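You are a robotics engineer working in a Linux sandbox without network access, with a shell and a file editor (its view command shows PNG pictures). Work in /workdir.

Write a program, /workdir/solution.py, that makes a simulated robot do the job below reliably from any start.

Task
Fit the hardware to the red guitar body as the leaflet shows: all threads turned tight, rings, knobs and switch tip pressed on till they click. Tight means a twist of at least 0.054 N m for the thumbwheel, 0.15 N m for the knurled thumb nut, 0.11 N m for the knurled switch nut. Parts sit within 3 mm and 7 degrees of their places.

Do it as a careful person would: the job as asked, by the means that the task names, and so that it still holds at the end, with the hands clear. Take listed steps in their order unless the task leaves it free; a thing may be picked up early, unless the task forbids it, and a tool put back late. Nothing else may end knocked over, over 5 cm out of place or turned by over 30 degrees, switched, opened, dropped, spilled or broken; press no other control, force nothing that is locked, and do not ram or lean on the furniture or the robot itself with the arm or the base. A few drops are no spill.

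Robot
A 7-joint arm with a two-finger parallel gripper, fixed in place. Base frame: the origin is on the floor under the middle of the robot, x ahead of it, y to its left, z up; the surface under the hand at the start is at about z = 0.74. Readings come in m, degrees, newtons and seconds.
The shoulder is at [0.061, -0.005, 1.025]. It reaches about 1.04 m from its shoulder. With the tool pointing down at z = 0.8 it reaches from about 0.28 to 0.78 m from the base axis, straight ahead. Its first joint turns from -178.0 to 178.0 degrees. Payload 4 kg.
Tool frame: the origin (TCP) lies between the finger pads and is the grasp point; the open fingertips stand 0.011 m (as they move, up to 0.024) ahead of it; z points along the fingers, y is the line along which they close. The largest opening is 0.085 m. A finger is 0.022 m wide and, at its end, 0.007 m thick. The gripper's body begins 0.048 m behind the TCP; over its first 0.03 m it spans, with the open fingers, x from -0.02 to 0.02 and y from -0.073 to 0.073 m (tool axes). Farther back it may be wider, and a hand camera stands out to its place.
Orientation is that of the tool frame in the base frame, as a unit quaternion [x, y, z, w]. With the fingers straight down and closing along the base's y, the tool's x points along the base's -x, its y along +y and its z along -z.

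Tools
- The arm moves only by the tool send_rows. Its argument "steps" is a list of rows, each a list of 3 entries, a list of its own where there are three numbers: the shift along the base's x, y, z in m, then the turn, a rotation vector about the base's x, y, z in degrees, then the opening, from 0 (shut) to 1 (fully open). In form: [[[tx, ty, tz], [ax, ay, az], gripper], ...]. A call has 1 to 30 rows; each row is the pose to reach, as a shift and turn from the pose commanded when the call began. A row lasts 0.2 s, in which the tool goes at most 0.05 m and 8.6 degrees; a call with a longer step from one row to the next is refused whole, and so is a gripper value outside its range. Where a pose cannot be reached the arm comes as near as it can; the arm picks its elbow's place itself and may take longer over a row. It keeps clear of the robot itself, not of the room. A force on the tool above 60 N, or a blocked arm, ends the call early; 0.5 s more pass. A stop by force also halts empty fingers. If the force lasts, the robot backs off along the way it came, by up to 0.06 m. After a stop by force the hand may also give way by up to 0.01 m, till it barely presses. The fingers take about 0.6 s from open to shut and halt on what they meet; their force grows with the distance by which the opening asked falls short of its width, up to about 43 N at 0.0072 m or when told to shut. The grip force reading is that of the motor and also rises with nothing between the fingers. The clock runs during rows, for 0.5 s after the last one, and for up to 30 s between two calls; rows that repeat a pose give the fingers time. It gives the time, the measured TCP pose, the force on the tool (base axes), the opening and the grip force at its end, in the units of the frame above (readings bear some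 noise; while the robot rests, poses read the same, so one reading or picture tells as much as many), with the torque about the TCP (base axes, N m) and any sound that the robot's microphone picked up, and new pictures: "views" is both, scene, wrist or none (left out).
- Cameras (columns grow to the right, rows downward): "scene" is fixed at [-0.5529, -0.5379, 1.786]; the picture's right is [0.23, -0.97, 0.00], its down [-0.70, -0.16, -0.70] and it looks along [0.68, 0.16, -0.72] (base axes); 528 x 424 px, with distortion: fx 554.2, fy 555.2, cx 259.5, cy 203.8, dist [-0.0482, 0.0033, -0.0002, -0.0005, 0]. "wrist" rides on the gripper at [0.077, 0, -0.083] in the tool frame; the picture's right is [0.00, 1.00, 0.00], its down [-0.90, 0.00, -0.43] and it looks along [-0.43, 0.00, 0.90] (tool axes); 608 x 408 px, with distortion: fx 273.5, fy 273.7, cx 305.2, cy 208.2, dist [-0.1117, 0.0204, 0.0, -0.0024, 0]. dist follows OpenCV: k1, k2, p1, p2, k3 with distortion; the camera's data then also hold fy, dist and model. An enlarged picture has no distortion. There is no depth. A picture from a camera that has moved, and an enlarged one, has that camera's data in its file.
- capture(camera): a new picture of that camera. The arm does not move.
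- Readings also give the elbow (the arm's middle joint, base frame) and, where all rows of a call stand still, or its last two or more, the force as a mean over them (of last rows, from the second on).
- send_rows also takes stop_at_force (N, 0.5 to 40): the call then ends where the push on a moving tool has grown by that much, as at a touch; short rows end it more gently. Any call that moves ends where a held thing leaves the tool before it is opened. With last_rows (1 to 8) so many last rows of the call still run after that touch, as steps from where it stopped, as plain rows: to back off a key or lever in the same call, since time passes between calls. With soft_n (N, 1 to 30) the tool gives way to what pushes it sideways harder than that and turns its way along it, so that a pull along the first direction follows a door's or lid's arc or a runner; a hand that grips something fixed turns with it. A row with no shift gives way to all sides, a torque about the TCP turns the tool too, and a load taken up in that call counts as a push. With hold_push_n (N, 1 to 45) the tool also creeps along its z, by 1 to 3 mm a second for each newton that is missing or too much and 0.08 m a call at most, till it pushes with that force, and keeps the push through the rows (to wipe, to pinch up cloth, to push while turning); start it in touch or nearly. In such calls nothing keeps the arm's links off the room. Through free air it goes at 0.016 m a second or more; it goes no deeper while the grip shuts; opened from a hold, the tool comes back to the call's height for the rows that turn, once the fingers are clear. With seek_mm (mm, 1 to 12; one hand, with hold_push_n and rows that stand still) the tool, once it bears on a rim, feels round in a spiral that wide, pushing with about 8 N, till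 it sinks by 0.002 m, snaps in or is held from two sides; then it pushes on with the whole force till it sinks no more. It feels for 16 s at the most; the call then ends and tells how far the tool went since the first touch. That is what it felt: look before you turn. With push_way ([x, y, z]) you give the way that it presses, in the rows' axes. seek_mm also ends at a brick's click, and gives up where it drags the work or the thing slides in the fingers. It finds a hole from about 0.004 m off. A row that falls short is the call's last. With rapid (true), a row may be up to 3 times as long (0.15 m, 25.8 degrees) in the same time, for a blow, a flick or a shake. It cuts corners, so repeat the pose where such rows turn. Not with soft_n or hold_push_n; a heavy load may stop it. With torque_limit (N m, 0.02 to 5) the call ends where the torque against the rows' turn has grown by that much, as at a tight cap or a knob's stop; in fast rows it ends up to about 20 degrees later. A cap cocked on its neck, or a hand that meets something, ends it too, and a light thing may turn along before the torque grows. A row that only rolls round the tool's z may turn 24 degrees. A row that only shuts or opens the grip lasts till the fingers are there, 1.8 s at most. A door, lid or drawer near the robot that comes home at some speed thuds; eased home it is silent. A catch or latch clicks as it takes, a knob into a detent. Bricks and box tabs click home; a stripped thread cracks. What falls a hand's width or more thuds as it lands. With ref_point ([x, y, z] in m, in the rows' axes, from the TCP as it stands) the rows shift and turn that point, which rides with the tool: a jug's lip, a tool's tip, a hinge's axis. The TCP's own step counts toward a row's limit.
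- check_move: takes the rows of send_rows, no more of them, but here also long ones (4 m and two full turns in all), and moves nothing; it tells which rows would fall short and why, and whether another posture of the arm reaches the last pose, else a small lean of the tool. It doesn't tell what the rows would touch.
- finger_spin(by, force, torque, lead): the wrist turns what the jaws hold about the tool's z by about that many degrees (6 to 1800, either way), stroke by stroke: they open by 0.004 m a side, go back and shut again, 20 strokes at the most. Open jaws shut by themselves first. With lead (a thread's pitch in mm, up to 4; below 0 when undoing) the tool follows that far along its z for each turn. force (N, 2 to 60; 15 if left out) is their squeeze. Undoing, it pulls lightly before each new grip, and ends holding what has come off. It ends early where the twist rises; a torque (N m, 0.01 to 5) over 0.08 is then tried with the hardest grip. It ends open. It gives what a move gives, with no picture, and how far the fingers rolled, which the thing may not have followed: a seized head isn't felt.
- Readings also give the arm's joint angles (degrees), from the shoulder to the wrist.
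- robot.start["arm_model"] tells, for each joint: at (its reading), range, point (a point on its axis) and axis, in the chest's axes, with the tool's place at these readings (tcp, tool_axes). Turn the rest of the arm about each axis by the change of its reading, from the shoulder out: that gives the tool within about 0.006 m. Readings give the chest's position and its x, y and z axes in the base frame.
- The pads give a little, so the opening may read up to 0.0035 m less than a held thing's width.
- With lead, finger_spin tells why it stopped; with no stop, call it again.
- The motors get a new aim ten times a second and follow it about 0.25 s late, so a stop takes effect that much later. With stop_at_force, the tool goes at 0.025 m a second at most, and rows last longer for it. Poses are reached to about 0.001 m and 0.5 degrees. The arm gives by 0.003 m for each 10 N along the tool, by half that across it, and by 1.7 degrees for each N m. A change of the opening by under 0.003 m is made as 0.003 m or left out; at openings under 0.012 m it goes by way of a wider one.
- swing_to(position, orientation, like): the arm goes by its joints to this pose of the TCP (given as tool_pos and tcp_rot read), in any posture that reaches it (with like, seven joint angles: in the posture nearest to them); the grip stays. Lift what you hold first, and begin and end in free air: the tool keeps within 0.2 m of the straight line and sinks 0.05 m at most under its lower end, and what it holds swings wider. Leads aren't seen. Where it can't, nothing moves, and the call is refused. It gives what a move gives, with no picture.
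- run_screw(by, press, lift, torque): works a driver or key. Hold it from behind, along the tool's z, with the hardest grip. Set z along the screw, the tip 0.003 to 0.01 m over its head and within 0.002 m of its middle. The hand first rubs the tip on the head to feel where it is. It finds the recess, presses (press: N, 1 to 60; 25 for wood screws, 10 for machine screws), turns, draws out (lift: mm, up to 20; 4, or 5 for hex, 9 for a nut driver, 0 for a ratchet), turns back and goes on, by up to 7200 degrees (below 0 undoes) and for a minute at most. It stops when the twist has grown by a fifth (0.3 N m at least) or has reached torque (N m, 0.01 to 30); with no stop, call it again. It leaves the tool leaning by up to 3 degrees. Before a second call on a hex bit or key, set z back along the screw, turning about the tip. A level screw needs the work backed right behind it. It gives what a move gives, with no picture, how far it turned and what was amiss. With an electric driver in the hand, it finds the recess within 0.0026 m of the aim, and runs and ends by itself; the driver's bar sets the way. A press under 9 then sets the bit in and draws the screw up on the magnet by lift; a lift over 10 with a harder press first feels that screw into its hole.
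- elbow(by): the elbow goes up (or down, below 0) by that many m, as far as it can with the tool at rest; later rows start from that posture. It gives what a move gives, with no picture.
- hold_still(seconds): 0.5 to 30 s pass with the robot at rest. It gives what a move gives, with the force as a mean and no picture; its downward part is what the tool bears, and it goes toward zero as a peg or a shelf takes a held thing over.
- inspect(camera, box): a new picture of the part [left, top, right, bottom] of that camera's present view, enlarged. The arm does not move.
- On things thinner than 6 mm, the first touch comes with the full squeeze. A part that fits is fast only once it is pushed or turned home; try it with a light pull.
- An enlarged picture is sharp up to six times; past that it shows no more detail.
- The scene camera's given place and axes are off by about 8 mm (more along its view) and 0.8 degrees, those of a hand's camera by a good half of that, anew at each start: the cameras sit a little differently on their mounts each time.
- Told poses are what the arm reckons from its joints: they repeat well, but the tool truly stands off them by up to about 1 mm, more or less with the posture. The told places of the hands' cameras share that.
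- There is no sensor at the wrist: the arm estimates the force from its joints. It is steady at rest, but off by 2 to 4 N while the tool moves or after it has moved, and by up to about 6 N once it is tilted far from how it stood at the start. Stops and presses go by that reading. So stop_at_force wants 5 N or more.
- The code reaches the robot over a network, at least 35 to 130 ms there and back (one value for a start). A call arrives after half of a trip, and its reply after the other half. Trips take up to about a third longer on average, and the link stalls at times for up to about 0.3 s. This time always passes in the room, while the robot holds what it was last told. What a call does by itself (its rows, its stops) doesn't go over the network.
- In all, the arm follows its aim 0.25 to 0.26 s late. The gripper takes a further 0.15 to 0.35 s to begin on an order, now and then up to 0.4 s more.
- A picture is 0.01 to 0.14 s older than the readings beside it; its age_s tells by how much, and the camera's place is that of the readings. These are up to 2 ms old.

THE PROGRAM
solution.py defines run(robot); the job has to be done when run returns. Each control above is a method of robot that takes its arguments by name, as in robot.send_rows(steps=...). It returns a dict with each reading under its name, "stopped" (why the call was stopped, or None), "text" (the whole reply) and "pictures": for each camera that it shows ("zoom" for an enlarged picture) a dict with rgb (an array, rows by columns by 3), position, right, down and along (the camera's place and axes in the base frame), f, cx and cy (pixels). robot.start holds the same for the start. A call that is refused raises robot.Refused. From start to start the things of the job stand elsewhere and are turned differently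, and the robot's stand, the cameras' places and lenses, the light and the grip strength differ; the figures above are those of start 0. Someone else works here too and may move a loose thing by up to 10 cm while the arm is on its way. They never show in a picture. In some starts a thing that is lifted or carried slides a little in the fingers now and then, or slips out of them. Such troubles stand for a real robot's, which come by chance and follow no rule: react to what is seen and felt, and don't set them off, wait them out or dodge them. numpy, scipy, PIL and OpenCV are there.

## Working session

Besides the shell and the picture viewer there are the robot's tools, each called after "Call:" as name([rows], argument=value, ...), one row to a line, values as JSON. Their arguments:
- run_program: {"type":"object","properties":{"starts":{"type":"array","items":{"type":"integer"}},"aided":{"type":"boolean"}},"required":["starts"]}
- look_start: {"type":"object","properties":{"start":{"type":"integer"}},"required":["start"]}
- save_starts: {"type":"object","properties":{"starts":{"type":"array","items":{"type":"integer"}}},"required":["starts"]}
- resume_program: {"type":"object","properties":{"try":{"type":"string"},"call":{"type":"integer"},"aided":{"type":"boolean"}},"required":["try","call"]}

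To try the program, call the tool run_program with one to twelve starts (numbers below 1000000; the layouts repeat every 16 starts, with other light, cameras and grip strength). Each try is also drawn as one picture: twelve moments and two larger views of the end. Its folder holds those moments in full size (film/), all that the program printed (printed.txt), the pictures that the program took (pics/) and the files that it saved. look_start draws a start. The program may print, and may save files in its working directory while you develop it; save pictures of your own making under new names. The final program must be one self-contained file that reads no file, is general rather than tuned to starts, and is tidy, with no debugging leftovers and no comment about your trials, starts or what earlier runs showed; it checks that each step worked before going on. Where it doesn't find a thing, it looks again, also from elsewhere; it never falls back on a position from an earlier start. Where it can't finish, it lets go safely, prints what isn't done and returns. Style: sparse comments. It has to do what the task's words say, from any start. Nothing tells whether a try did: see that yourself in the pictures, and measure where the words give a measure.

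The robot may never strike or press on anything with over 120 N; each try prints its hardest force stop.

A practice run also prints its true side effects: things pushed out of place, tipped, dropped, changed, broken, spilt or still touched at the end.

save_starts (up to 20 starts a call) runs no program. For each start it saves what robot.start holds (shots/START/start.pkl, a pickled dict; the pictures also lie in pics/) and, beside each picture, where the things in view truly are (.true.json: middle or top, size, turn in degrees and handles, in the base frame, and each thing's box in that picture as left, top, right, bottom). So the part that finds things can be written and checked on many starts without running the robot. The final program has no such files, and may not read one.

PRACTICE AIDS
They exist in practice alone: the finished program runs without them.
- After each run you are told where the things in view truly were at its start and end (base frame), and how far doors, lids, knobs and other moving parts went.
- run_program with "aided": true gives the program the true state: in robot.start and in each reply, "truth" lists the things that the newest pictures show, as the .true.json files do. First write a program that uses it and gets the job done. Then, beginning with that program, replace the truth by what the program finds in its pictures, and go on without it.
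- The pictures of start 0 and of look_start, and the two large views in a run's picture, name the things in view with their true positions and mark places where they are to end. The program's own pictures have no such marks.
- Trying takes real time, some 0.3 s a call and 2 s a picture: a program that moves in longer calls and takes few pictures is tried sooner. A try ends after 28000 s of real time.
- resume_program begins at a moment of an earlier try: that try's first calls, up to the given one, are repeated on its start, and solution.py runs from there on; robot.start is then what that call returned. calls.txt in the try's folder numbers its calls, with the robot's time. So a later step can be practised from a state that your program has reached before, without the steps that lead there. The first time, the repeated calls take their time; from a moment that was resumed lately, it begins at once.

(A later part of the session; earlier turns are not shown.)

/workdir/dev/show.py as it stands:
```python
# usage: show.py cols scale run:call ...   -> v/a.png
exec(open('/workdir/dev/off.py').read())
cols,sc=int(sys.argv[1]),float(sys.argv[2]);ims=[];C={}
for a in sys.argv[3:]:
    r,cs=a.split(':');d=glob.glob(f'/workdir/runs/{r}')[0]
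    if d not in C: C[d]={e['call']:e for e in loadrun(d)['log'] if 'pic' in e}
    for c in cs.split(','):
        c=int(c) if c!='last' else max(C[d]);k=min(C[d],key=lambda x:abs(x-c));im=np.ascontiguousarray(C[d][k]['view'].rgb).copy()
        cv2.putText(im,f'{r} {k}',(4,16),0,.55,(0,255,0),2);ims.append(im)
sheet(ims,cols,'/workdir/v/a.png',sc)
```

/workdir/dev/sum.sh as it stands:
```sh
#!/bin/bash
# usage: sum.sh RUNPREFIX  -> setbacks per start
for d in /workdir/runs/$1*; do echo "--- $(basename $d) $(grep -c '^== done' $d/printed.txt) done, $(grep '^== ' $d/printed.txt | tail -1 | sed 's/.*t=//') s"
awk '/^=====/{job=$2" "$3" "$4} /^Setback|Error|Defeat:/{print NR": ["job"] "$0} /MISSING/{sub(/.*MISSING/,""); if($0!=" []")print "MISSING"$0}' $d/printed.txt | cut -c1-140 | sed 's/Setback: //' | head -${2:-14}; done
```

Call:
run_program(starts=[98,100,102,104,119,123,125,126,112,113,122,127], aided=true)

```text
start 98: the program ran to its end; ended at 4481 s after 1997 calls; force stops 0; side effects: none; picture: runs/043_start98/film.png
truly, at the start (base frame, m): pickup pad middle [0.077, -0.535, 0.744], turned 135.0 degrees; silver pickup middle [0.355, -0.71, 0.751], turned -147.0 degrees; pickup pad middle [0.489, -0.066, 0.744], turned -130.0 degrees; black pickup middle [0.539, -0.014, 0.751], turned 35.0 degrees; guitar bridge middle [0.698, -0.162, 0.747], turned -121.0 degrees; tailpiece middle [0.817, -0.29, 0.747], turned 110.0 degrees; switch washer middle [0.175, -0.588, 0.749], turned -135.0 degrees; pickguard middle [0.286, -0.637, 0.749], turned -135.0 degrees; pickup ring middle [0.233, -0.557, 0.743], turned -49.0 degrees; pickup ring middle [0.588, -0.151, 0.743], turned 35.0 degrees; thumbwheel middle [0.614, -0.078,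 0.748], turned -130.0 degrees; knurled thumb nut middle [0.638, 0.032, 0.745], turned -76.0 degrees; thumbwheel middle [0.643, -0.035, 0.751], turned -135.0 degrees; knurled thumb nut middle [0.583, 0.023, 0.745], turned -24.0 degrees; gold knob middle [0.217, -0.719, 0.747], turned 60.0 degrees; gold knob middle [0.747, -0.249, 0.747], turned -177.0 degrees
truly, at the end (base frame, m): silver pickup middle [0.366, -0.364, 0.785], turned -137.0 degrees; black pickup middle [0.432, -0.302, 0.785], turned 43.0 degrees; guitar bridge middle [0.465, -0.272, 0.801], turned -137.0 degrees; tailpiece middle [0.497, -0.242, 0.795], turned -137.0 degrees; switch washer middle [0.368, -0.488, 0.787], turned -67.0 degrees; pickguard middle [0.313, -0.313, 0.794], turned -137.0 degrees; pickup ring middle [0.366, -0.364, 0.79], turned 43.0 degrees; pickup ring middle [0.432, -0.302, 0.79], turned 43.0 degrees; thumbwheel middle [0.49, -0.3, 0.792], turned -148.0 degrees; knurled thumb nut middle [0.525, -0.273, 0.801], turned -126.0 degrees; thumbwheel middle [0.439, -0.245, 0.792], turned 140.0 degrees; knurled thumb nut middle [0.469, -0.212, 0.801], turned 6.0 degrees; gold knob middle [0.217, -0.719, 0.747], turned 60.0 degrees; gold knob middle [0.747, -0.249, 0.747], turned -177.0 degrees; black knob middle [0.108, -0.44, 0.747], turned -104.0 degrees; black knob middle [0.676, -0.228, 0.747], turned 130.0 degrees
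                                                                                                                                                                                                                                                                                                                                                                                                                                                                                                                                                                                                                                                                                                                                                                                                                                                                                                                                                                                                                                                                                                                                                                                                                                                                                                                                                                                                                                                                                                                                                                                                                                                                                                                                                                                                                                                                                                                                                                                                                                                                                                                                                                                                                                                                                                                                                                                                                                                                                                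                                                                                         
FITTED 16

start 100: the program ran to its end; ended at 4135 s after 1860 calls; force stops 0; side effects: none; picture: runs/043_start100/film.png
truly, at the start (base frame, m): pickup pad middle [0.422, -0.417, 0.744], turned 178.0 degrees; silver pickup middle [0.748, -0.551, 0.751], turned -81.0 degrees; pickup pad middle [0.348, 0.105, 0.744], turned 29.0 degrees; black pickup middle [0.409, 0.243, 0.751], turned 111.0 degrees; guitar bridge middle [0.787, 0.209, 0.747], turned 66.0 degrees; tailpiece middle [0.636, 0.202, 0.747], turned 66.0 degrees; switch washer middle [0.556, -0.511, 0.746], turned -94.0 degrees; pickguard middle [0.653, -0.446, 0.749], turned -88.0 degrees; pickup ring middle [0.507, -0.535, 0.745], turned 60.0 degrees; pickup ring middle [0.445, 0.127, 0.743], turned 145.0 degrees; thumbwheel middle [0.493, 0.184, 0.744], turned -95.0 degrees; knurled thumb nut middle [0.559, 0.108, 0.745], turned 10.0 degrees; thumbwheel middle [0.509, 0.227, 0.744], turned -81.0 degrees; knurled thumb nut middle [0.66, 0.275, 0.745], turned -115.0 degrees; gold knob middle [0.382, -0.501, 0.747], turned 127.0 degrees; gold knob middle [0.626, 0.117, 0.747], turned 166.0 degrees
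truly, at the end (base frame, m): silver pickup middle [0.524, -0.212, 0.785], turned 89.0 degrees; black pickup middle [0.524, -0.123, 0.785], turned 89.0 degrees; guitar bridge middle [0.524, -0.079, 0.801], turned 90.0 degrees; tailpiece middle [0.525, -0.034, 0.795], turned 89.0 degrees; switch washer middle [0.614, -0.297, 0.787], turned -65.0 degrees; pickguard middle [0.45, -0.216, 0.794], turned -91.0 degrees; pickup ring middle [0.523, -0.213, 0.79], turned 89.0 degrees; pickup ring middle [0.524, -0.123, 0.79], turned 89.0 degrees; thumbwheel middle [0.562, -0.079, 0.792], turned -118.0 degrees; knurled thumb nut middle [0.566, -0.035, 0.801], turned 12.0 degrees; thumbwheel middle [0.488, -0.078, 0.792], turned -108.0 degrees; knurled thumb nut middle [0.484, -0.034, 0.801], turned -7.0 degrees; gold knob middle [0.432, -0.132, 0.795], turned 169.0 degrees; gold knob middle [0.412, -0.083, 0.795], turned 144.0 degrees; black knob middle [0.442, 0.01, 0.795], turned 142.0 degrees; black knob middle [0.412, -0.032, 0.795], turned 87.0 degrees
                                                                                                                                                                                                                                                                                                                                                                                                                                                                                                                                                                                                                                                                                                                                                                                                                                                                                                                                                                                                                                                                                                                                                                                                                                                                                                                                                                                   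                                                                                                                                                                                                                                                                                                                                                                                                                                                                                                                                                                                                                                                                                                                                                                                                                                                                                                                                                                                                                                                                                                                                                                                                      
FITTED 20

start 102: the program ran to its end; ended at 3140 s after 1600 calls; force stops 0; side effects: none; picture: runs/043_start102/film.png
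truly, at the start (base frame, m): pickup pad middle [0.657, 0.363, 0.744], turned 32.0 degrees; silver pickup middle [0.42, 0.09, 0.751], turned -30.0 degrees; pickup pad middle [0.073, 0.79, 0.744], turned -44.0 degrees; black pickup middle [-0.071, 0.615, 0.751], turned -144.0 degrees; guitar bridge middle [0.182, 0.788, 0.747], turned 9.0 degrees; tailpiece middle [0.283, 0.84, 0.747], turned -178.0 degrees; switch washer middle [0.552, 0.21, 0.749], turned -45.0 degrees; pickguard middle [0.602, 0.322, 0.749], turned -45.0 degrees; pickup ring middle [0.48, 0.237, 0.743], turned -56.0 degrees; pickup ring middle [-0.007, 0.689, 0.744], turned 1.0 degrees; thumbwheel middle [0.034, 0.643, 0.751], turned -45.0 degrees; knurled thumb nut middle [0.004, 0.464, 0.745], turned 118.0 degrees; thumbwheel middle [0.008, 0.691, 0.748], turned -54.0 degrees; knurled thumb nut middle [0.169, 0.665, 0.745], turned -130.0 degrees; gold knob middle [0.584, 0.264, 0.748], turned -58.0 degrees; gold knob middle [0.027, 0.58, 0.747], turned -10.0 degrees
truly, at the end (base frame, m): silver pickup middle [0.346, 0.394, 0.785], turned -45.0 degrees; black pickup middle [0.282, 0.458, 0.785], turned 135.0 degrees; guitar bridge middle [0.251, 0.489, 0.801], turned -45.0 degrees; tailpiece middle [0.219, 0.519, 0.795], turned 135.0 degrees; switch washer middle [0.47, 0.4, 0.787], turned -37.0 degrees; pickguard middle [0.297, 0.338, 0.794], turned -45.0 degrees; pickup ring middle [0.282, 0.457, 0.79], turned -45.0 degrees; pickup ring middle [0.346, 0.394, 0.79], turned 135.0 degrees; thumbwheel middle [0.277, 0.515, 0.792], turned 44.0 degrees; knurled thumb nut middle [0.248, 0.549, 0.801], turned 53.0 degrees; thumbwheel middle [0.225, 0.462, 0.792], turned -37.0 degrees; knurled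 thumb nut middle [0.191, 0.49, 0.801], turned -102.0 degrees; gold knob middle [0.175, 0.404, 0.795], turned -9.0 degrees; gold knob middle [0.224, 0.385, 0.795], turned -106.0 degrees; black knob middle [0.129, 0.491, 0.795], turned 113.0 degrees; black knob middle [0.139, 0.44, 0.795], turned 10.0 degrees
                                                                                                                                                                                                                                                                                                                                                                                                                                                                                                                                                                                                                                                                                                                                                                                                                                                                                                                                                                                                                                                                                                                                                                                                                                                                                                                                                                                                                                                                                                                                                                                                                                                                                                                                                                                                                                                                                                                                                                                                                                                                                                                                                                          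                                                                                                                                                                                                                                                                                                                                                                                                               
FITTED 20

start 104: the program ran to its end; ended at 3005 s after 1463 calls; force stops 0; side effects: none; picture: runs/043_start104/film.png
truly, at the start (base frame, m): pickup pad middle [0.006, -0.52, 0.744], turned -135.0 degrees; silver pickup middle [-0.034, -0.6, 0.751], turned -16.0 degrees; pickup pad middle [0.38, -0.166, 0.744], turned -159.0 degrees; black pickup middle [0.439, -0.076, 0.751], turned -94.0 degrees; guitar bridge middle [0.681, -0.402, 0.747], turned -51.0 degrees; tailpiece middle [0.643, -0.289, 0.747], turned 146.0 degrees; switch washer middle [0.069, -0.694, 0.749], turned -135.0 degrees; pickguard middle [0.18, -0.743, 0.749], turned -135.0 degrees; pickup ring middle [0.079, -0.602, 0.743], turned 145.0 degrees; pickup ring middle [0.488, -0.273, 0.743], turned 41.0 degrees; thumbwheel middle [0.501, -0.176, 0.751], turned -135.0 degrees; knurled thumb nut middle [0.577, -0.342, 0.745], turned -90.0 degrees; thumbwheel middle [0.56, -0.168, 0.745], turned -125.0 degrees; knurled thumb nut middle [0.235, -0.233, 0.745], turned 77.0 degrees; gold knob middle [0.157, -0.668, 0.747], turned 139.0 degrees; gold knob middle [0.617, -0.184, 0.747], turned 174.0 degrees
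truly, at the end (base frame, m): silver pickup middle [0.254, -0.487, 0.785], turned 45.0 degrees; black pickup middle [0.318, -0.423, 0.785], turned -135.0 degrees; guitar bridge middle [0.349, -0.392, 0.801], turned -135.0 degrees; tailpiece middle [0.38, -0.361, 0.795], turned 45.0 degrees; switch washer middle [0.26, -0.612, 0.787], turned -136.0 degrees; pickguard middle [0.199, -0.437, 0.794], turned -135.0 degrees; pickup ring middle [0.318, -0.423, 0.79], turned -135.0 degrees; pickup ring middle [0.254, -0.486, 0.79], turned -135.0 degrees; thumbwheel middle [0.375, -0.418, 0.792], turned -168.0 degrees; knurled thumb nut middle [0.351, -0.332, 0.801], turned 82.0 degrees; thumbwheel middle [0.323, -0.366, 0.792], turned -158.0 degrees; knurled thumb nut middle [0.409, -0.39, 0.801], turned 67.0 degrees; gold knob middle [0.246, -0.365, 0.795], turned 177.0 degrees; gold knob middle [0.265, -0.316, 0.795], turned 136.0 degrees; black knob middle [0.301, -0.28, 0.795], turned 97.0 degrees; black knob middle [0.352, -0.27, 0.795], turned 105.0 degrees
                                                                                                                                                                                                                                                                                                                                                                                                                                                                                                                                                                                                                                                                                                                                                                                                                                                                                                                                                                                                                                                                                                                                                                                                                                                                                                                                                                           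                                                                                                                                                                                                                                                                                                                                                                                                                                                                                                                                                                                                                                                                                                                                                                                                                                                                                                                                                                                                                                                                                                                                                                                                              
FITTED 20

start 119: the program ran to its end; ended at 4439 s after 2322 calls; force stops 0; side effects: none; picture: runs/043_start119/film.png
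truly, at the start (base frame, m): pickup pad middle [0.058, -0.561, 0.744], turned -130.0 degrees; silver pickup middle [0.05, -0.663, 0.751], turned -144.0 degrees; pickup pad middle [0.544, -0.095, 0.744], turned -110.0 degrees; black pickup middle [0.477, -0.157, 0.751], turned 66.0 degrees; guitar bridge middle [0.657, -0.344, 0.747], turned -102.0 degrees; tailpiece middle [0.714, -0.463, 0.747], turned -68.0 degrees; switch washer middle [0.104, -0.729, 0.749], turned -135.0 degrees; pickguard middle [0.216, -0.779, 0.749], turned -135.0 degrees; pickup ring middle [0.181, -0.688, 0.743], turned -137.0 degrees; pickup ring middle [0.513, -0.277, 0.743], turned -135.0 degrees; thumbwheel middle [0.549, -0.221, 0.744], turned -133.0 degrees; knurled thumb nut middle [0.399, -0.193, 0.745], turned -64.0 degrees; thumbwheel middle [0.572, -0.176, 0.751], turned -135.0 degrees; knurled thumb nut middle [0.481, -0.297, 0.745], turned -146.0 degrees; gold knob middle [0.341, -0.847, 0.747], turned -13.0 degrees; gold knob middle [0.765, -0.304, 0.747], turned 9.0 degrees
truly, at the end (base frame, m): silver pickup middle [0.289, -0.523, 0.785], turned -135.0 degrees; black pickup middle [0.352, -0.459, 0.785], turned 45.0 degrees; guitar bridge middle [0.383, -0.428, 0.801], turned -135.0 degrees; tailpiece middle [0.415, -0.396, 0.795], turned 45.0 degrees; switch washer middle [0.294, -0.647, 0.787], turned -122.0 degrees; pickguard middle [0.233, -0.473, 0.794], turned -135.0 degrees; pickup ring middle [0.352, -0.459, 0.79], turned -135.0 degrees; pickup ring middle [0.289, -0.523, 0.79], turned -135.0 degrees; thumbwheel middle [0.357, -0.402, 0.792], turned 12.0 degrees; knurled thumb nut middle [0.386, -0.368, 0.801], turned -99.0 degrees; thumbwheel middle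 [0.41, -0.454, 0.792], turned -150.0 degrees; knurled thumb nut middle [0.443, -0.426, 0.801], turned 130.0 degrees; gold knob middle [0.341, -0.847, 0.747], turned -13.0 degrees; gold knob middle [0.765, -0.304, 0.747], turned 9.0 degrees; black knob middle [0.219, -0.626, 0.751], turned -90.0 degrees; black knob middle [0.386, -0.306, 0.795], turned -149.0 degrees
                                                                                                                                                                                                                                                                                                                                                                                                                                                                                                                                                                                                                                                                                                                                                                                                                                                                                                                                                                                                                                                                                                                                                                                                                                                                                                                                                                                                                                                                                                                                                                                                                                                                                                                                                                                                                                                                                                                                                                                                                                                                                                              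                                                                                                                                                                                                                                                                                                                                                                                                                                                                           
FITTED 17

start 123: the program ran to its end; ended at 3834 s after 1963 calls; force stops 2, the hardest at 60 N; side effects: none; picture: runs/043_start123/film.png
truly, at the start (base frame, m): pickup pad middle [0.149, -0.51, 0.744], turned -38.0 degrees; silver pickup middle [0.068, -0.56, 0.751], turned -118.0 degrees; pickup pad middle [0.454, -0.107, 0.744], turned -136.0 degrees; black pickup middle [0.505, -0.011, 0.751], turned -16.0 degrees; guitar bridge middle [0.531, -0.186, 0.747], turned -143.0 degrees; tailpiece middle [0.699, -0.237, 0.747], turned -67.0 degrees; switch washer middle [0.164, -0.613, 0.749], turned -135.0 degrees; pickguard middle [0.257, -0.676, 0.749], turned -138.0 degrees; pickup ring middle [0.195, -0.598, 0.744], turned 94.0 degrees; pickup ring middle [0.612, -0.032, 0.744], turned 83.0 degrees; thumbwheel middle [0.572, -0.105, 0.751], turned -135.0 degrees; knurled thumb nut middle [0.589, -0.238, 0.745], turned 94.0 degrees; thumbwheel middle [0.625, -0.083, 0.744], turned -136.0 degrees; knurled thumb nut middle [0.335, -0.127, 0.745], turned -163.0 degrees; gold knob middle [-0.037, -0.551, 0.747], turned -47.0 degrees; gold knob middle [0.683, -0.138, 0.747], turned -17.0 degrees
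truly, at the end (base frame, m): pickup pad middle [0.335, -0.412, 0.77], turned 47.0 degrees; silver pickup middle [0.336, -0.412, 0.785], turned -132.0 degrees; black pickup middle [0.397, -0.346, 0.785], turned -132.0 degrees; guitar bridge middle [0.426, -0.313, 0.801], turned -132.0 degrees; tailpiece middle [0.455, -0.28, 0.795], turned -132.0 degrees; switch washer middle [0.347, -0.536, 0.787], turned -130.0 degrees; pickguard middle [0.278, -0.366, 0.794], turned -132.0 degrees; pickup ring middle [0.396, -0.346, 0.79], turned 48.0 degrees; pickup ring middle [0.336, -0.412, 0.79], turned 48.0 degrees; thumbwheel middle [0.453, -0.338, 0.792], turned -80.0 degrees; knurled thumb nut middle [0.425, -0.253, 0.801], turned -21.0 degrees; thumbwheel middle [0.398, -0.288, 0.792], turned -153.0 degrees; knurled thumb nut middle [0.486, -0.308, 0.801], turned -172.0 degrees; gold knob middle [0.321, -0.291, 0.795], turned 1.0 degrees; gold knob middle [0.338, -0.241, 0.795], turned -46.0 degrees; black knob middle [0.423, -0.191, 0.795], turned 23.0 degrees
                                                                                                                                                                                                                                                                                                                                                                                                                                                                                                                                                                                                                                                                                                                                                                                                                                                                                                                                                                                                                                                                                                                                                                                                                                                                                                                                                                         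                                                                                                                                                                                                                                                                                                                                                                                                                                                                                                                                                                                                                                                                                                                                                                                                                                                                                                                                                                                                                                                                                                                                                                                                                
FITTED 20

start 125: the program ran to its end; ended at 2890 s after 1438 calls; force stops 0; side effects: none; picture: runs/043_start125/film.png
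truly, at the start (base frame, m): pickup pad middle [0.123, -0.481, 0.744], turned -154.0 degrees; silver pickup middle [0.071, -0.559, 0.751], turned -18.0 degrees; pickup pad middle [0.509, -0.1, 0.744], turned -132.0 degrees; black pickup middle [0.636, 0.003, 0.751], turned -154.0 degrees; guitar bridge middle [0.628, -0.16, 0.747], turned 57.0 degrees; tailpiece middle [0.704, -0.249, 0.747], turned -160.0 degrees; switch washer middle [0.206, -0.646, 0.746], turned -143.0 degrees; pickguard middle [0.314, -0.657, 0.749], turned -130.0 degrees; pickup ring middle [0.19, -0.53, 0.743], turned -41.0 degrees; pickup ring middle [0.762, -0.148, 0.743], turned 111.0 degrees; thumbwheel middle [0.643, -0.105, 0.751], turned -135.0 degrees; knurled thumb nut middle [0.572, -0.039, 0.745], turned -26.0 degrees; thumbwheel middle [0.678, -0.07, 0.751], turned -135.0 degrees; knurled thumb nut middle [0.611, -0.074, 0.745], turned 121.0 degrees; gold knob middle [0.483, -0.771, 0.747], turned 72.0 degrees; gold knob middle [0.839, -0.171, 0.747], turned 102.0 degrees
truly, at the end (base frame, m): silver pickup middle [0.395, -0.416, 0.785], turned 45.0 degrees; pickup pad middle [0.394, -0.417, 0.77], turned -135.0 degrees; black pickup middle [0.458, -0.353, 0.785], turned -135.0 degrees; guitar bridge middle [0.49, -0.322, 0.801], turned 45.0 degrees; tailpiece middle [0.521, -0.29, 0.795], turned -135.0 degrees; switch washer middle [0.4, -0.541, 0.787], turned -73.0 degrees; pickguard middle [0.34, -0.367, 0.794], turned -135.0 degrees; pickup ring middle [0.395, -0.417, 0.79], turned 45.0 degrees; pickup ring middle [0.458, -0.353, 0.79], turned 45.0 degrees; thumbwheel middle [0.516, -0.348, 0.792], turned -145.0 degrees; knurled thumb nut middle [0.492, -0.262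, 0.801], turned -108.0 degrees; thumbwheel middle [0.463, -0.296, 0.792], turned -173.0 degrees; knurled thumb nut middle [0.549, -0.32, 0.801], turned 67.0 degrees; gold knob middle [0.386, -0.295, 0.795], turned -51.0 degrees; gold knob middle [0.405, -0.246, 0.795], turned 86.0 degrees; black knob middle [0.492, -0.2, 0.795], turned -1.0 degrees
                                                                                                                                                                                                                                                                                                                                                                                                                                                                                                                                                                                                                                                                                                                                                                                                                                                                                                                                                                                                                                                                                                                                                                                                                                                                                                                                                                                                                                                                                                                                                                                                                                                                                                                                                                                                                                                                                                                                                                                                                                                                                                                                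                                                                                                                                                                                                                                                                                                                                                                                                                                                         
FITTED 20

start 126: the program ran to its end; ended at 2649 s after 1285 calls; force stops 0; side effects: none; picture: runs/043_start126/film.png
truly, at the start (base frame, m): pickup pad middle [0.172, -0.551, 0.744], turned -136.0 degrees; silver pickup middle [0.079, -0.565, 0.751], turned -37.0 degrees; pickup pad middle [0.551, -0.165, 0.744], turned 131.0 degrees; black pickup middle [0.616, -0.099, 0.751], turned 139.0 degrees; guitar bridge middle [0.636, -0.312, 0.747], turned -135.0 degrees; tailpiece middle [0.764, -0.289, 0.747], turned 49.0 degrees; switch washer middle [0.208, -0.717, 0.746], turned -133.0 degrees; pickguard middle [0.322, -0.743, 0.749], turned -135.0 degrees; pickup ring middle [0.233, -0.643, 0.743], turned 33.0 degrees; pickup ring middle [0.659, -0.224, 0.744], turned -91.0 degrees; thumbwheel middle [0.643, -0.176, 0.751], turned -135.0 degrees; knurled thumb nut middle [0.416, -0.189, 0.745], turned 54.0 degrees; thumbwheel middle [0.679, -0.14, 0.751], turned -143.0 degrees; knurled thumb nut middle [0.519, -0.118, 0.745], turned 132.0 degrees; gold knob middle [0.115, -0.62, 0.747], turned -18.0 degrees; gold knob middle [0.722, -0.322, 0.747], turned -113.0 degrees
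truly, at the end (base frame, m): pickup pad middle [0.395, -0.488, 0.77], turned -135.0 degrees; silver pickup middle [0.395, -0.487, 0.785], turned 45.0 degrees; black pickup middle [0.458, -0.424, 0.785], turned 45.0 degrees; guitar bridge middle [0.489, -0.393, 0.801], turned -135.0 degrees; tailpiece middle [0.52, -0.361, 0.795], turned -136.0 degrees; switch washer middle [0.4, -0.612, 0.787], turned -108.0 degrees; pickguard middle [0.339, -0.438, 0.794], turned -135.0 degrees; pickup ring middle [0.458, -0.424, 0.79], turned 45.0 degrees; pickup ring middle [0.394, -0.488, 0.79], turned -135.0 degrees; thumbwheel middle [0.463, -0.367, 0.792], turned -112.0 degrees; knurled thumb nut middle [0.491, -0.333, 0.801], turned 20.0 degrees; thumbwheel middle [0.515, -0.419, 0.792], turned -158.0 degrees; knurled thumb nut middle [0.549, -0.391, 0.801], turned 80.0 degrees; gold knob middle [0.405, -0.317, 0.795], turned 22.0 degrees; gold knob middle [0.386, -0.366, 0.795], turned -139.0 degrees; black knob middle [0.441, -0.281, 0.795], turned -19.0 degrees
                                                                                                                                                                                                                                                                                                                                                                                                                                                                                                                                                                                                                                                                                                                                                                                                                                                                                                                                                                                                                                                                                                                                                                                                                                                                                                                                                                          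                                                                                                                                                                                                                                                                                                                                                                                                                                                                                                                                                                                                                                                                                                                                                                                                                                                                                                                                                                                                                                                                                                                                                                                                               
FITTED 20

start 112: the program ran to its end; ended at 2229 s after 1038 calls; force stops 0; side effects: none; picture: runs/043_start112/film.png
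truly, at the start (base frame, m): pickup pad middle [0.151, -0.432, 0.744], turned -133.0 degrees; silver pickup middle [0.024, -0.487, 0.751], turned 65.0 degrees; pickup pad middle [0.521, -0.099, 0.744], turned -130.0 degrees; black pickup middle [0.56, 0.051, 0.751], turned -163.0 degrees; guitar bridge middle [0.711, -0.276, 0.747], turned -122.0 degrees; tailpiece middle [0.798, -0.285, 0.747], turned 29.0 degrees; switch washer middle [0.162, -0.609, 0.746], turned -128.0 degrees; pickguard middle [0.286, -0.637, 0.749], turned -135.0 degrees; pickup ring middle [0.194, -0.532, 0.743], turned 26.0 degrees; pickup ring middle [0.595, -0.164, 0.743], turned -128.0 degrees; thumbwheel middle [0.614, -0.08, 0.747], turned -138.0 degrees; knurled thumb nut middle [0.707, -0.124, 0.745], turned -99.0 degrees; thumbwheel middle [0.655, -0.041, 0.744], turned -141.0 degrees; knurled thumb nut middle [0.526, -0.008, 0.745], turned -150.0 degrees; gold knob middle [0.104, -0.554, 0.747], turned -91.0 degrees; gold knob middle [0.71, -0.208, 0.747], turned -126.0 degrees
truly, at the end (base frame, m): silver pickup middle [0.36, -0.381, 0.785], turned 45.0 degrees; black pickup middle [0.423, -0.318, 0.785], turned -135.0 degrees; guitar bridge middle [0.454, -0.286, 0.801], turned -135.0 degrees; tailpiece middle [0.485, -0.254, 0.795], turned -135.0 degrees; switch washer middle [0.365, -0.505, 0.787], turned -52.0 degrees; pickguard middle [0.305, -0.332, 0.794], turned -135.0 degrees; pickup ring middle [0.36, -0.381, 0.79], turned -135.0 degrees; pickup ring middle [0.423, -0.317, 0.79], turned -135.0 degrees; thumbwheel middle [0.48, -0.312, 0.792], turned -108.0 degrees; knurled thumb nut middle [0.456, -0.226, 0.801], turned 79.0 degrees; thumbwheel middle [0.428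, -0.26, 0.792], turned -139.0 degrees; knurled thumb nut middle [0.514, -0.284, 0.801], turned 151.0 degrees; gold knob middle [0.351, -0.259, 0.795], turned -52.0 degrees; gold knob middle [0.37, -0.211, 0.795], turned -145.0 degrees; black knob middle [0.406, -0.174, 0.795], turned 113.0 degrees; black knob middle [0.457, -0.165, 0.795], turned -159.0 degrees
                                                                                                                                                                                                                                                                                                                                                                                                                                                                                                                                                                                                                                                                                                                                                                                                                                                                                                                                                                                                                                                                                                                                                                                                                                                                                                                                                                                                                                                                                                                                                                                                                                                                                                                                                                                                                                                                                                                                                                                                                                                                                                                   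                                                                                                                                                                                                                                                                                                                                                                                                                                                                      
FITTED 20

start 113: the program ran to its end; ended at 2641 s after 1282 calls; force stops 0; side effects: none; picture: runs/043_start113/film.png
truly, at the start (base frame, m): pickup pad middle [0.525, -0.259, 0.744], turned -121.0 degrees; silver pickup middle [0.48, -0.343, 0.751], turned -74.0 degrees; pickup pad middle [0.431, 0.246, 0.744], turned -103.0 degrees; black pickup middle [0.439, 0.342, 0.751], turned -87.0 degrees; guitar bridge middle [0.781, 0.284, 0.747], turned -38.0 degrees; tailpiece middle [0.702, 0.321, 0.747], turned -179.0 degrees; switch washer middle [0.589, -0.342, 0.749], turned -90.0 degrees; pickguard middle [0.703, -0.298, 0.749], turned -90.0 degrees; pickup ring middle [0.646, -0.407, 0.745], turned 76.0 degrees; pickup ring middle [0.62, 0.258, 0.743], turned -116.0 degrees; thumbwheel middle [0.529, 0.33, 0.751], turned -90.0 degrees; knurled thumb nut middle [0.635, 0.356, 0.745], turned -35.0 degrees; thumbwheel middle [0.529, 0.38, 0.751], turned -90.0 degrees; knurled thumb nut middle [0.383, 0.191, 0.745], turned 98.0 degrees; gold knob middle [0.405, -0.421, 0.747], turned -155.0 degrees; gold knob middle [0.802, 0.371, 0.747], turned 88.0 degrees
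truly, at the end (base frame, m): silver pickup middle [0.574, -0.066, 0.785], turned 90.0 degrees; black pickup middle [0.574, 0.025, 0.785], turned 90.0 degrees; guitar bridge middle [0.573, 0.068, 0.801], turned -89.0 degrees; tailpiece middle [0.573, 0.113, 0.795], turned 90.0 degrees; switch washer middle [0.667, -0.15, 0.787], turned -77.0 degrees; pickguard middle [0.5, -0.07, 0.794], turned -90.0 degrees; pickup ring middle [0.574, 0.024, 0.79], turned 90.0 degrees; pickup ring middle [0.574, -0.066, 0.79], turned -90.0 degrees; thumbwheel middle [0.611, 0.069, 0.792], turned -59.0 degrees; knurled thumb nut middle [0.532, 0.112, 0.801], turned -22.0 degrees; thumbwheel middle [0.537, 0.068, 0.792], turned -113.0 degrees; knurled thumb nut middle [0.614, 0.113, 0.801], turned 66.0 degrees; gold knob middle [0.461, 0.062, 0.795], turned -98.0 degrees; gold knob middle [0.482, 0.014, 0.795], turned -50.0 degrees; black knob middle [0.46, 0.113, 0.795], turned 87.0 degrees; black knob middle [0.489, 0.156, 0.795], turned 141.0 degrees
                                                                                                                                                                                                                                                                                                                                                                                                                                                                                                                                                                                                                                                                                                                                                                                                                                                                                                                                                                                                                                                                                                                                                                                                                                                                                                                                                                                               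                                                                                                                                                                                                                                                                                                                                                                                                                                                                                                                                                                                                                                                                                                                                                                                                                                                                                                                                                                                                                                                                                                                                                                                          
FITTED 20

start 122: the program ran to its end; ended at 4409 s after 2235 calls; force stops 0; side effects: none; picture: runs/043_start122/film.png
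truly, at the start (base frame, m): pickup pad middle [0.117, -0.692, 0.744], turned -42.0 degrees; silver pickup middle [0.035, -0.605, 0.751], turned 48.0 degrees; pickup pad middle [0.545, -0.177, 0.744], turned -152.0 degrees; black pickup middle [0.575, -0.09, 0.751], turned 70.0 degrees; guitar bridge middle [0.758, -0.147, 0.747], turned -122.0 degrees; tailpiece middle [0.802, -0.423, 0.747], turned -173.0 degrees; switch washer middle [0.21, -0.694, 0.749], turned -135.0 degrees; pickguard middle [0.322, -0.743, 0.749], turned -135.0 degrees; pickup ring middle [0.173, -0.619, 0.743], turned 59.0 degrees; pickup ring middle [0.61, -0.257, 0.743], turned -133.0 degrees; thumbwheel middle [0.643, -0.176, 0.751], turned -135.0 degrees; knurled thumb nut middle [0.763, -0.298, 0.745], turned 173.0 degrees; thumbwheel middle [0.695, -0.156, 0.744], turned -144.0 degrees; knurled thumb nut middle [0.489, -0.121, 0.745], turned -83.0 degrees; gold knob middle [0.209, -0.409, 0.747], turned -18.0 degrees; gold knob middle [0.716, -0.274, 0.747], turned -8.0 degrees
truly, at the end (base frame, m): silver pickup middle [0.388, -0.503, 0.785], turned 47.0 degrees; black pickup middle [0.448, -0.437, 0.785], turned 48.0 degrees; guitar bridge middle [0.478, -0.405, 0.801], turned -132.0 degrees; tailpiece middle [0.508, -0.371, 0.795], turned -132.0 degrees; switch washer middle [0.398, -0.627, 0.787], turned -120.0 degrees; pickguard middle [0.331, -0.456, 0.794], turned -133.0 degrees; pickup ring middle [0.448, -0.437, 0.79], turned 48.0 degrees; pickup ring middle [0.387, -0.503, 0.79], turned -132.0 degrees; thumbwheel middle [0.451, -0.379, 0.792], turned 119.0 degrees; knurled thumb nut middle [0.478, -0.344, 0.801], turned 121.0 degrees; thumbwheel middle [0.505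, -0.429, 0.792], turned -171.0 degrees; knurled thumb nut middle [0.538, -0.399, 0.801], turned -123.0 degrees; gold knob middle [0.209, -0.409, 0.747], turned -18.0 degrees; gold knob middle [0.716, -0.274, 0.747], turned -8.0 degrees; black knob middle [0.476, -0.283, 0.795], turned 52.0 degrees; black knob middle [0.537, -0.261, 0.751], turned -139.0 degrees
                                                                                                                                                                                                                                                                                                                                                                                                                                                                                                                                                                                                                                                                                                                                                                                                                                                                                                                                                                                                                                                                                                                                                                                                                                                                                                                                                                                                                                                                                                                                                                                                                                                                                                                                                                                                                                                                                                                                                                                                                                                                                                                   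                                                                                                                                                                                                                                                                                                                                                                                                                                                                      
FITTED 17

start 127: the program ran to its end; ended at 2036 s after 994 calls; force stops 0; side effects: none; picture: runs/043_start127/film.png
truly, at the start (base frame, m): pickup pad middle [-0.015, -0.597, 0.744], turned -159.0 degrees; silver pickup middle [-0.071, -0.688, 0.751], turned -143.0 degrees; pickup pad middle [0.332, -0.188, 0.744], turned -135.0 degrees; black pickup middle [0.457, -0.076, 0.751], turned 47.0 degrees; guitar bridge middle [0.545, -0.328, 0.747], turned -143.0 degrees; tailpiece middle [0.617, -0.442, 0.747], turned -56.0 degrees; switch washer middle [0.033, -0.729, 0.749], turned -135.0 degrees; pickguard middle [0.145, -0.779, 0.749], turned -135.0 degrees; pickup ring middle [0.096, -0.707, 0.743], turned -133.0 degrees; pickup ring middle [0.435, -0.268, 0.743], turned -130.0 degrees; thumbwheel middle [0.466, -0.211, 0.751], turned -135.0 degrees; knurled thumb nut middle [0.41, -0.148, 0.745], turned 60.0 degrees; thumbwheel middle [0.516, -0.188, 0.744], turned -139.0 degrees; knurled thumb nut middle [0.537, -0.137, 0.745], turned -90.0 degrees; gold knob middle [-0.137, -0.608, 0.747], turned 79.0 degrees; gold knob middle [0.551, -0.247, 0.747], turned 144.0 degrees
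truly, at the end (base frame, m): silver pickup middle [0.219, -0.521, 0.785], turned -135.0 degrees; black pickup middle [0.283, -0.458, 0.785], turned 44.0 degrees; guitar bridge middle [0.315, -0.427, 0.801], turned -136.0 degrees; tailpiece middle [0.345, -0.396, 0.795], turned -136.0 degrees; switch washer middle [0.224, -0.645, 0.787], turned -119.0 degrees; pickguard middle [0.164, -0.471, 0.794], turned -136.0 degrees; pickup ring middle [0.283, -0.458, 0.79], turned -136.0 degrees; pickup ring middle [0.219, -0.521, 0.79], turned -136.0 degrees; thumbwheel middle [0.34, -0.453, 0.792], turned 142.0 degrees; knurled thumb nut middle [0.317, -0.367, 0.801], turned 17.0 degrees; thumbwheel middle [0.289, -0.4, 0.792], turned -170.0 degrees; knurled thumb nut middle [0.375, -0.425, 0.801], turned -132.0 degrees; gold knob middle [0.212, -0.399, 0.795], turned 123.0 degrees; gold knob middle [0.231, -0.35, 0.795], turned 109.0 degrees; black knob middle [0.268, -0.315, 0.795], turned 114.0 degrees; black knob middle [0.319, -0.305, 0.795], turned -130.0 degrees
                                                                                                                                                                                                                                                                                                                                                                                                                                                                                                                                                                                                                                                                                                                                                                                                                                                                                                                                                                                                                                                                                                                                                                                                                                                                                                                                                                     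                                                                                                                                                                                                                                                                                                                                                                                                                                                                                                                                                                                                                                                                                                                                                                                                                                                                                                                                                                                                                                                                                                                                                                                                                    
FITTED 20
```

```bash
cd /workdir; for d in runs/043*; do echo $d $(grep MODE $d/printed.txt) drops $(grep -c "^DROP" $d/printed.txt) setbacks $(grep -c ^Setback $d/printed.txt) $(grep "^==  *done\|^== done" $d/printed.txt | sed 's/.*t=//' | tr '\n' ' '); done; for s in 98 119 122; do dev/sum.sh 043_start$s 60 | grep -v "held up\|slipped"; done
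```

```text
runs/043_start100 MODE wall drops 1 setbacks 4 192 338 409 439 613 967 3520 3561 3601 3633 3704 3750 3816 3844 3915 3992 4027 4062 4094 4128
runs/043_start102 MODE wall drops 9 setbacks 17 292 500 537 672 1389 1650 2250 2338 2398 2475 2505 2541 2580 2665 2715 2791 2958 3010 3097 3133
runs/043_start104 MODE random drops 7 setbacks 9 226 363 402 480 722 1493 2232 2274 2319 2350 2380 2417 2478 2556 2642 2778 2816 2879 2913 2998
runs/043_start112 MODE wall drops 4 setbacks 5 198 334 376 523 767 1115 1481 1523 1659 1691 1726 1878 1944 1971 2003 2070 2110 2149 2184 2221
runs/043_start113 MODE random drops 10 setbacks 9 206 344 384 417 691 985 1360 1402 1496 1829 1927 1972 2099 2128 2187 2254 2293 2368 2408 2632
runs/043_start119 MODE wall drops 3 setbacks 19 252 488 528 604 785 1060 1405 1499 1545 1576 1605 1643 1684 1747 1778 1886 1925
runs/043_start122 MODE wall drops 6 setbacks 16 284 622 661 746 963 1225 1731 1800 1840 1872 1903 1991 2027 2135 2502 2686 2724
runs/043_start123 MODE wall drops 4 setbacks 29 269 542 2003 2066 2592 2852 3234 3317 3356 3389 3418 3455 3515 3552 3586 3666 3703 3755 3791 3827
runs/043_start125 MODE random drops 11 setbacks 15 190 326 367 1205 1387 1755 2058 2098 2208 2240 2268 2365 2401 2428 2455 2520 2579 2723 2781 2882
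runs/043_start126 MODE random drops 8 setbacks 8 197 331 370 504 718 1039 1744 1834 1898 1932 1999 2041 2110 2256 2318 2455 2491 2533 2572 2642
runs/043_start127 MODE random drops 2 setbacks 4 246 400 437 469 646 944 1211 1283 1322 1355 1385 1423 1586 1616 1765 1868 1900 1961 1993 2028
runs/043_start98 MODE wall drops 2 setbacks 16 230 365 404 468 1175 1496 3950 4029 4090 4122 4221 4300 4338 4365 4396 4472
--- 043_start98 16 done, 4472 s
110: [switch nut (129,] the switch nut had to be given more room.
121: [switch nut (129,] the switch nut had to be given more room.
132: [switch nut (129,] the switch nut had to be given more room.
144: [switch nut (129,] the switch nut had to be given more room.
155: [switch nut (129,] the switch nut had to be given more room.
166: [switch nut (129,] the switch nut had to be given more room.
177: [switch nut (129,] the switch nut had to be given more room.
248: [thumb nut (-133,] the ring is not where it was.
360: [thumb nut (-133,] the thumb nut is not fast.
393: [thumb nut (-133,] the thumb nut is not fast.
406: [thumb nut (-133,] the thumb nut does not catch, so it is taken to be upside down.
516: [silver pickup (45,] the pickup did not come up.
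650: [black knob (-177,] <run_path>.Defeat: it takes too long
--- 043_start119 17 done, 1925 s
408: [black knob (-134,] the knob is not where it was.
423: [black knob (-134,] the knob is not where it was.
435: [black knob (-134,] the knob is not where it was.
462: [black knob (-134,] the knob is not where it was.
484: [black knob (-134,] the knob is not where it was.
510: [black knob (-134,] the knob has something in the fingers' way.
536: [black knob (-134,] the knob is not where it was.
550: [black knob (-134,] the knob is not where it was.
600: [black knob (-134,] the knob is not where it was.
628: [black knob (-134,] the knob is not where it was.
654: [black knob (-134,] the knob is not where it was.
680: [black knob (-134,] the knob is not where it was.
697: [black knob (-134,] the knob is not where it was.
710: [black knob (-134,] the knob is not where it was.
721: [black knob (-134,] the knob is not where it was.
747: [black knob (-134,] the knob is not where it was.
757: [black knob (-134,] <run_path>.Defeat: it takes too long
--- 043_start122 17 done, 2724 s
241: [thumb nut (-133,] the thumb nut does not catch, so it is taken to be upside down.
404: [pickguard (48.8, -73.3)] the pickguard was not gripped.
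451: [bridge (-89, 0)] the bridge had to be given more room.
462: [bridge (-89, 0)] the bridge had to be given more room.
473: [bridge (-89, 0)] the bridge had to be given more room.
513: [switch tip (129,] the switch tip is not fast.
764: [black knob (-134,] the knob is not where it was.
775: [black knob (-134,] the knob is not where it was.
796: [black knob (-134,] <run_path>.Defeat: it takes too long
```

```bash
cd /workdir; grep -v "^loc" runs/043_start119/printed.txt | sed -n '/black knob (-134/,$p' | cut -c1-170 | sed -n 1,75p
```

```text
===== black knob (-134, -113)
 [853] hindrance None
 [857] watch [386.9 -51.8  -0.5] rot[-0.  0. 35.] sup 0.86
 [858] approach knob final=False risk=0.0 cost=7.5 tilt=10 width=25 open=36 held=[-3.3  0.  27.4]
   #860 send stop_a=8 p[385.1 -52.6 -19.5] F[-1.  -1.1  0.3] w36.3 j=62,16  
 [862] grasp w=25.0 g=40
DROP knob [166.2  21.8  82.1] t=1948 w=16
 [865] set_aside FAILED sup [0.86, 0.86]
Setback: the arm was held up on its way (the held thing left the tool).
Also, the knob has slipped out of the fingers.
 [874] scan [166.2  21.8   0. ] found []
 [878] scan [166.2  21.8  70. ] found []
 [883] scan [166.2  21.8 -70. ] found []
   suspect n=5 top=0.67 score=0.49 at [135.7 -18.8  46. ] z.up=-0.17
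 [893] hunt [166.2  21.8   0. ] found []
 [896] hunt [110. -10.   0.] found []
   suspect n=20 top=0.85 score=0.64 at [166.9  23.1  10.2] z.up=1.00
 [909] hunt [167.5  21.9   0. ] found []
 [909] scan [ 80. 100.   0.] found []
   suspect n=12 top=0.73 score=0.33 at [171.2  19.2  15.9] z.up=0.06
 [918] hunt [240. -10.   0.] found []
 [922] scan [ 80. -90.   0.] found []
   suspect n=5 top=0.53 score=0.38 at [137.4 -21.4  56.1] z.up=0.50
 [932] hunt [166.2  21.8  70. ] found []
   suspect n=3 top=0.63 score=0.28 at [141.2   1.1  42.6] z.up=0.08
   suspect n=1 top=0.59 score=0.46 at [148.3  49.5  56. ] z.up=-0.38
   suspect n=14 top=0.57 score=0.56 at [166.8  23.2  10.3] z.up=1.00
 [954] hunt [166.2  21.8 -70. ] found []
 [958] scan [310. 100.   0.] found []
 [962] scan [310. -90.   0.] found []
   suspect n=18 top=0.57 score=0.45 at [129.5  95.5  51.7] z.up=0.88
 [971] hunt [110. 120.   0.] found []
   suspect n=15 top=0.99 score=0.88 at [270.1 129.6   9. ] z.up=-0.01
 [980] hunt [240. 120.   0.] found [('knob', '[270.1 136.1   9. ] rot[ 69.7  69.8 -68.9]', 0.88)]
  FOUND score 0.88 tilt 91 true [236.3 266.4   7. ] tilt 0 off 141
 [980] hindrance None
 [983] watch FAILED sup [0.63, 0.34]
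 [983] approach FAILED sup [0.63, 0.34]
Setback: the knob is not where it was.
 [992] scan [270.1 129.6   0. ] found []
 [996] scan [270.1 129.6  70. ] found []
 [1001] scan [270.1 129.6 -70. ] found []
   suspect n=16 top=0.98 score=0.53 at [269.9 130.1   8.2] z.up=0.02
   suspect n=4 top=0.64 score=0.58 at [306.1 134.4   9.5] z.up=-0.01
 [1017] hunt [270.1 129.6   0. ] found []
 [1021] scan [310. 100.   0.] found []
   suspect n=11 top=1.00 score=0.89 at [286.1 129.5  10.6] z.up=-0.01
 [1030] hunt [240. 120.   0.] found [('knob', '[286.1 123.   10.7] rot[-69.6  69.6  69. ]', 0.89)]
  FOUND score 0.89 tilt 90 true [236.3 266.4   7. ] tilt 0 off 146
 [1030] hindrance None
 [1033] watch FAILED sup [0.61, 0.32]
 [1033] approach FAILED sup [0.61, 0.32]
Setback: the knob is not where it was.
 [1042] scan [286.1 129.5   0. ] found []
 [1046] scan [286.1 129.5  70. ] found []
 [1051] scan [286.1 129.5 -70. ] found []
   suspect n=16 top=1.01 score=0.78 at [287.4 130.2   9.8] z.up=-0.02
   suspect n=4 top=0.78 score=0.51 at [256.6 124.5  11.6] z.up=0.05
 [1067] hunt [286.1 129.5   0. ] found [('knob', '[287.4 136.7   9.9] rot[ 70.1  70.3 -68.6]', 0.72)]
  FOUND score 0.72 tilt 91 true [236.3 266.4   7. ] tilt 0 off 145
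 [1067] hindrance None
 [1070] watch FAILED sup [0.48, 0.32]
 [1070] approach FAILED sup [0.48, 0.32]
Setback: the knob is not where it was.
 [1086] take_stock ['knob']
 [1090] scan [287.4 130.2   0. ] found []
 [1094] scan [287.4 130.2  70. ] found []
 [1099] scan [287.4 130.2 -70. ] found []
   suspect n=15 top=1.00 score=0.66 at [287.7 130.2   6.8] z.up=-0.03
   suspect n=5 top=0.71 score=0.47 at [255.8 125.    4.7] z.up=-0.13
 [1114] hunt [287.4 130.2   0. ] found []
 [1118] scan [310. 100.   0.] found []
   suspect n=11 top=0.99 score=0.54 at [269.9 130.7   8.2] z.up=0.15
   suspect n=5 top=0.71 score=0.54 at [300.8 126.2  16.5] z.up=-0.04
   suspect n=4 top=0.63 score=0.31 at [177.9  97.8  55.2] z.up=-0.99
```

```bash
cd /workdir; grep -v "^loc" runs/043_start122/printed.txt | sed -n '/black knob (-134/,$p' | cut -c1-170 | sed -n 1,50p
```

```text
===== black knob (-134, -113)
 [1279] hindrance None
 [1282] watch [-341.2   29.9   -0.5] rot[ -0.1   0.1 112.9] sup 0.79
 [1283] approach knob final=True risk=0.0 cost=0.1 tilt=0 width=25 open=36 held=[ 0. -0. 26.]
   #1285 send stop_a=8 p[-355.2   42.2  -20.3] F[-2.3 -0.3  2.4] w36.5 j=66,-10  
 [1287] grasp w=24.8 g=40
DROP knob [-215.8  -60.4   84.3] t=2742 w=16
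 [1290] insert FAILED sup [0.79, 0.79]
Setback: the arm was held up on its way (the held thing left the tool).
Also, the knob has slipped out of the fingers.
 [1299] scan [-215.8  -60.4    0. ] found []
 [1303] scan [-215.8  -60.4   70. ] found []
 [1308] scan [-215.8  -60.4  -70. ] found []
   suspect n=8 top=0.65 score=0.00 at [-166.5  -85.6   68. ] z.up=-0.99
   suspect n=10 top=0.56 score=0.59 at [-215.5  -60.3    9.9] z.up=1.00
 [1323] hunt [-215.8  -60.4    0. ] found []
 [1327] scan [-140.  -90.    0.] found []
   suspect n=20 top=0.56 score=0.29 at [-195.4   -5.8   55.6] z.up=0.08
 [1336] hunt [-280.  -10.    0.] found []
   suspect n=2 top=0.97 score=0.39 at [-120.     9.5   74.1] z.up=0.13
   suspect n=7 top=0.63 score=0.35 at [-138.2  -11.4   59.3] z.up=0.00
   suspect n=11 top=0.62 score=0.31 at [-96.6 -22.9  58.5] z.up=0.02
 [1357] hunt [-150.  -10.    0.] found []
 [1361] scan [-360.  -90.    0.] found []
   suspect n=10 top=0.53 score=0.48 at [-215.7  -60.2   10.1] z.up=1.00
 [1371] hunt [-215.8  -60.4   70. ] found []
   suspect n=19 top=0.64 score=0.00 at [-162.8  -86.4   64.4] z.up=-0.98
   suspect n=1 top=0.56 score=0.53 at [-215.6  -60.3    9.8] z.up=1.00
 [1387] hunt [-215.8  -60.4  -70. ] found []
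 [1390] hunt [-280. -140.    0.] found []
   suspect n=12 top=0.55 score=0.35 at [-155.6  -87.7   72.1] z.up=0.00
 [1399] hunt [-150. -140.    0.] found []
 [1403] scan [-140.  100.    0.] found []
 [1407] scan [-360.  100.    0.] found []
 [1411] scan [ 80. -90.   0.] found []
 [1415] scan [-140.  -90.   70.] found []
 [1420] scan [-140.  -90.  -70.] found []
   suspect n=18 top=0.55 score=0.32 at [-332.    79.2    6.1] z.up=1.00
 [1429] hunt [-280.  120.    0.] found []
   suspect n=1 top=0.59 score=0.41 at [-176.   171.2   30. ] z.up=0.04
 [1439] hunt [-150.  120.    0.] found []
   suspect n=8 top=0.57 score=0.29 at [-383.2   -6.2   12.7] z.up=0.08
 [1448] hunt [-410.  -10.    0.] found []
 [1453] scan [ 80. 100.   0.] found []
 [1456] hunt [-20. -10.   0.] found []
   suspect n=8 top=0.55 score=0.18 at [-331.9   -1.3    5.2] z.up=1.00
 [1466] hunt [-280.  -10.   70.] found []
 [1470] hunt [-280.  -10.  -70.] found []
   suspect n=17 top=0.55 score=0.36 at [-421.  -223.4    5.1] z.up=-0.31
 [1480] hunt [-410. -140.    0.] found []
```

```bash
cd /workdir; python3 dev/show.py 4 .75 '043_start119:903,906,909,974,977,980,983' '043_start122:1311,1320,1323,1364,1368'
```

```text
(no output)
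```

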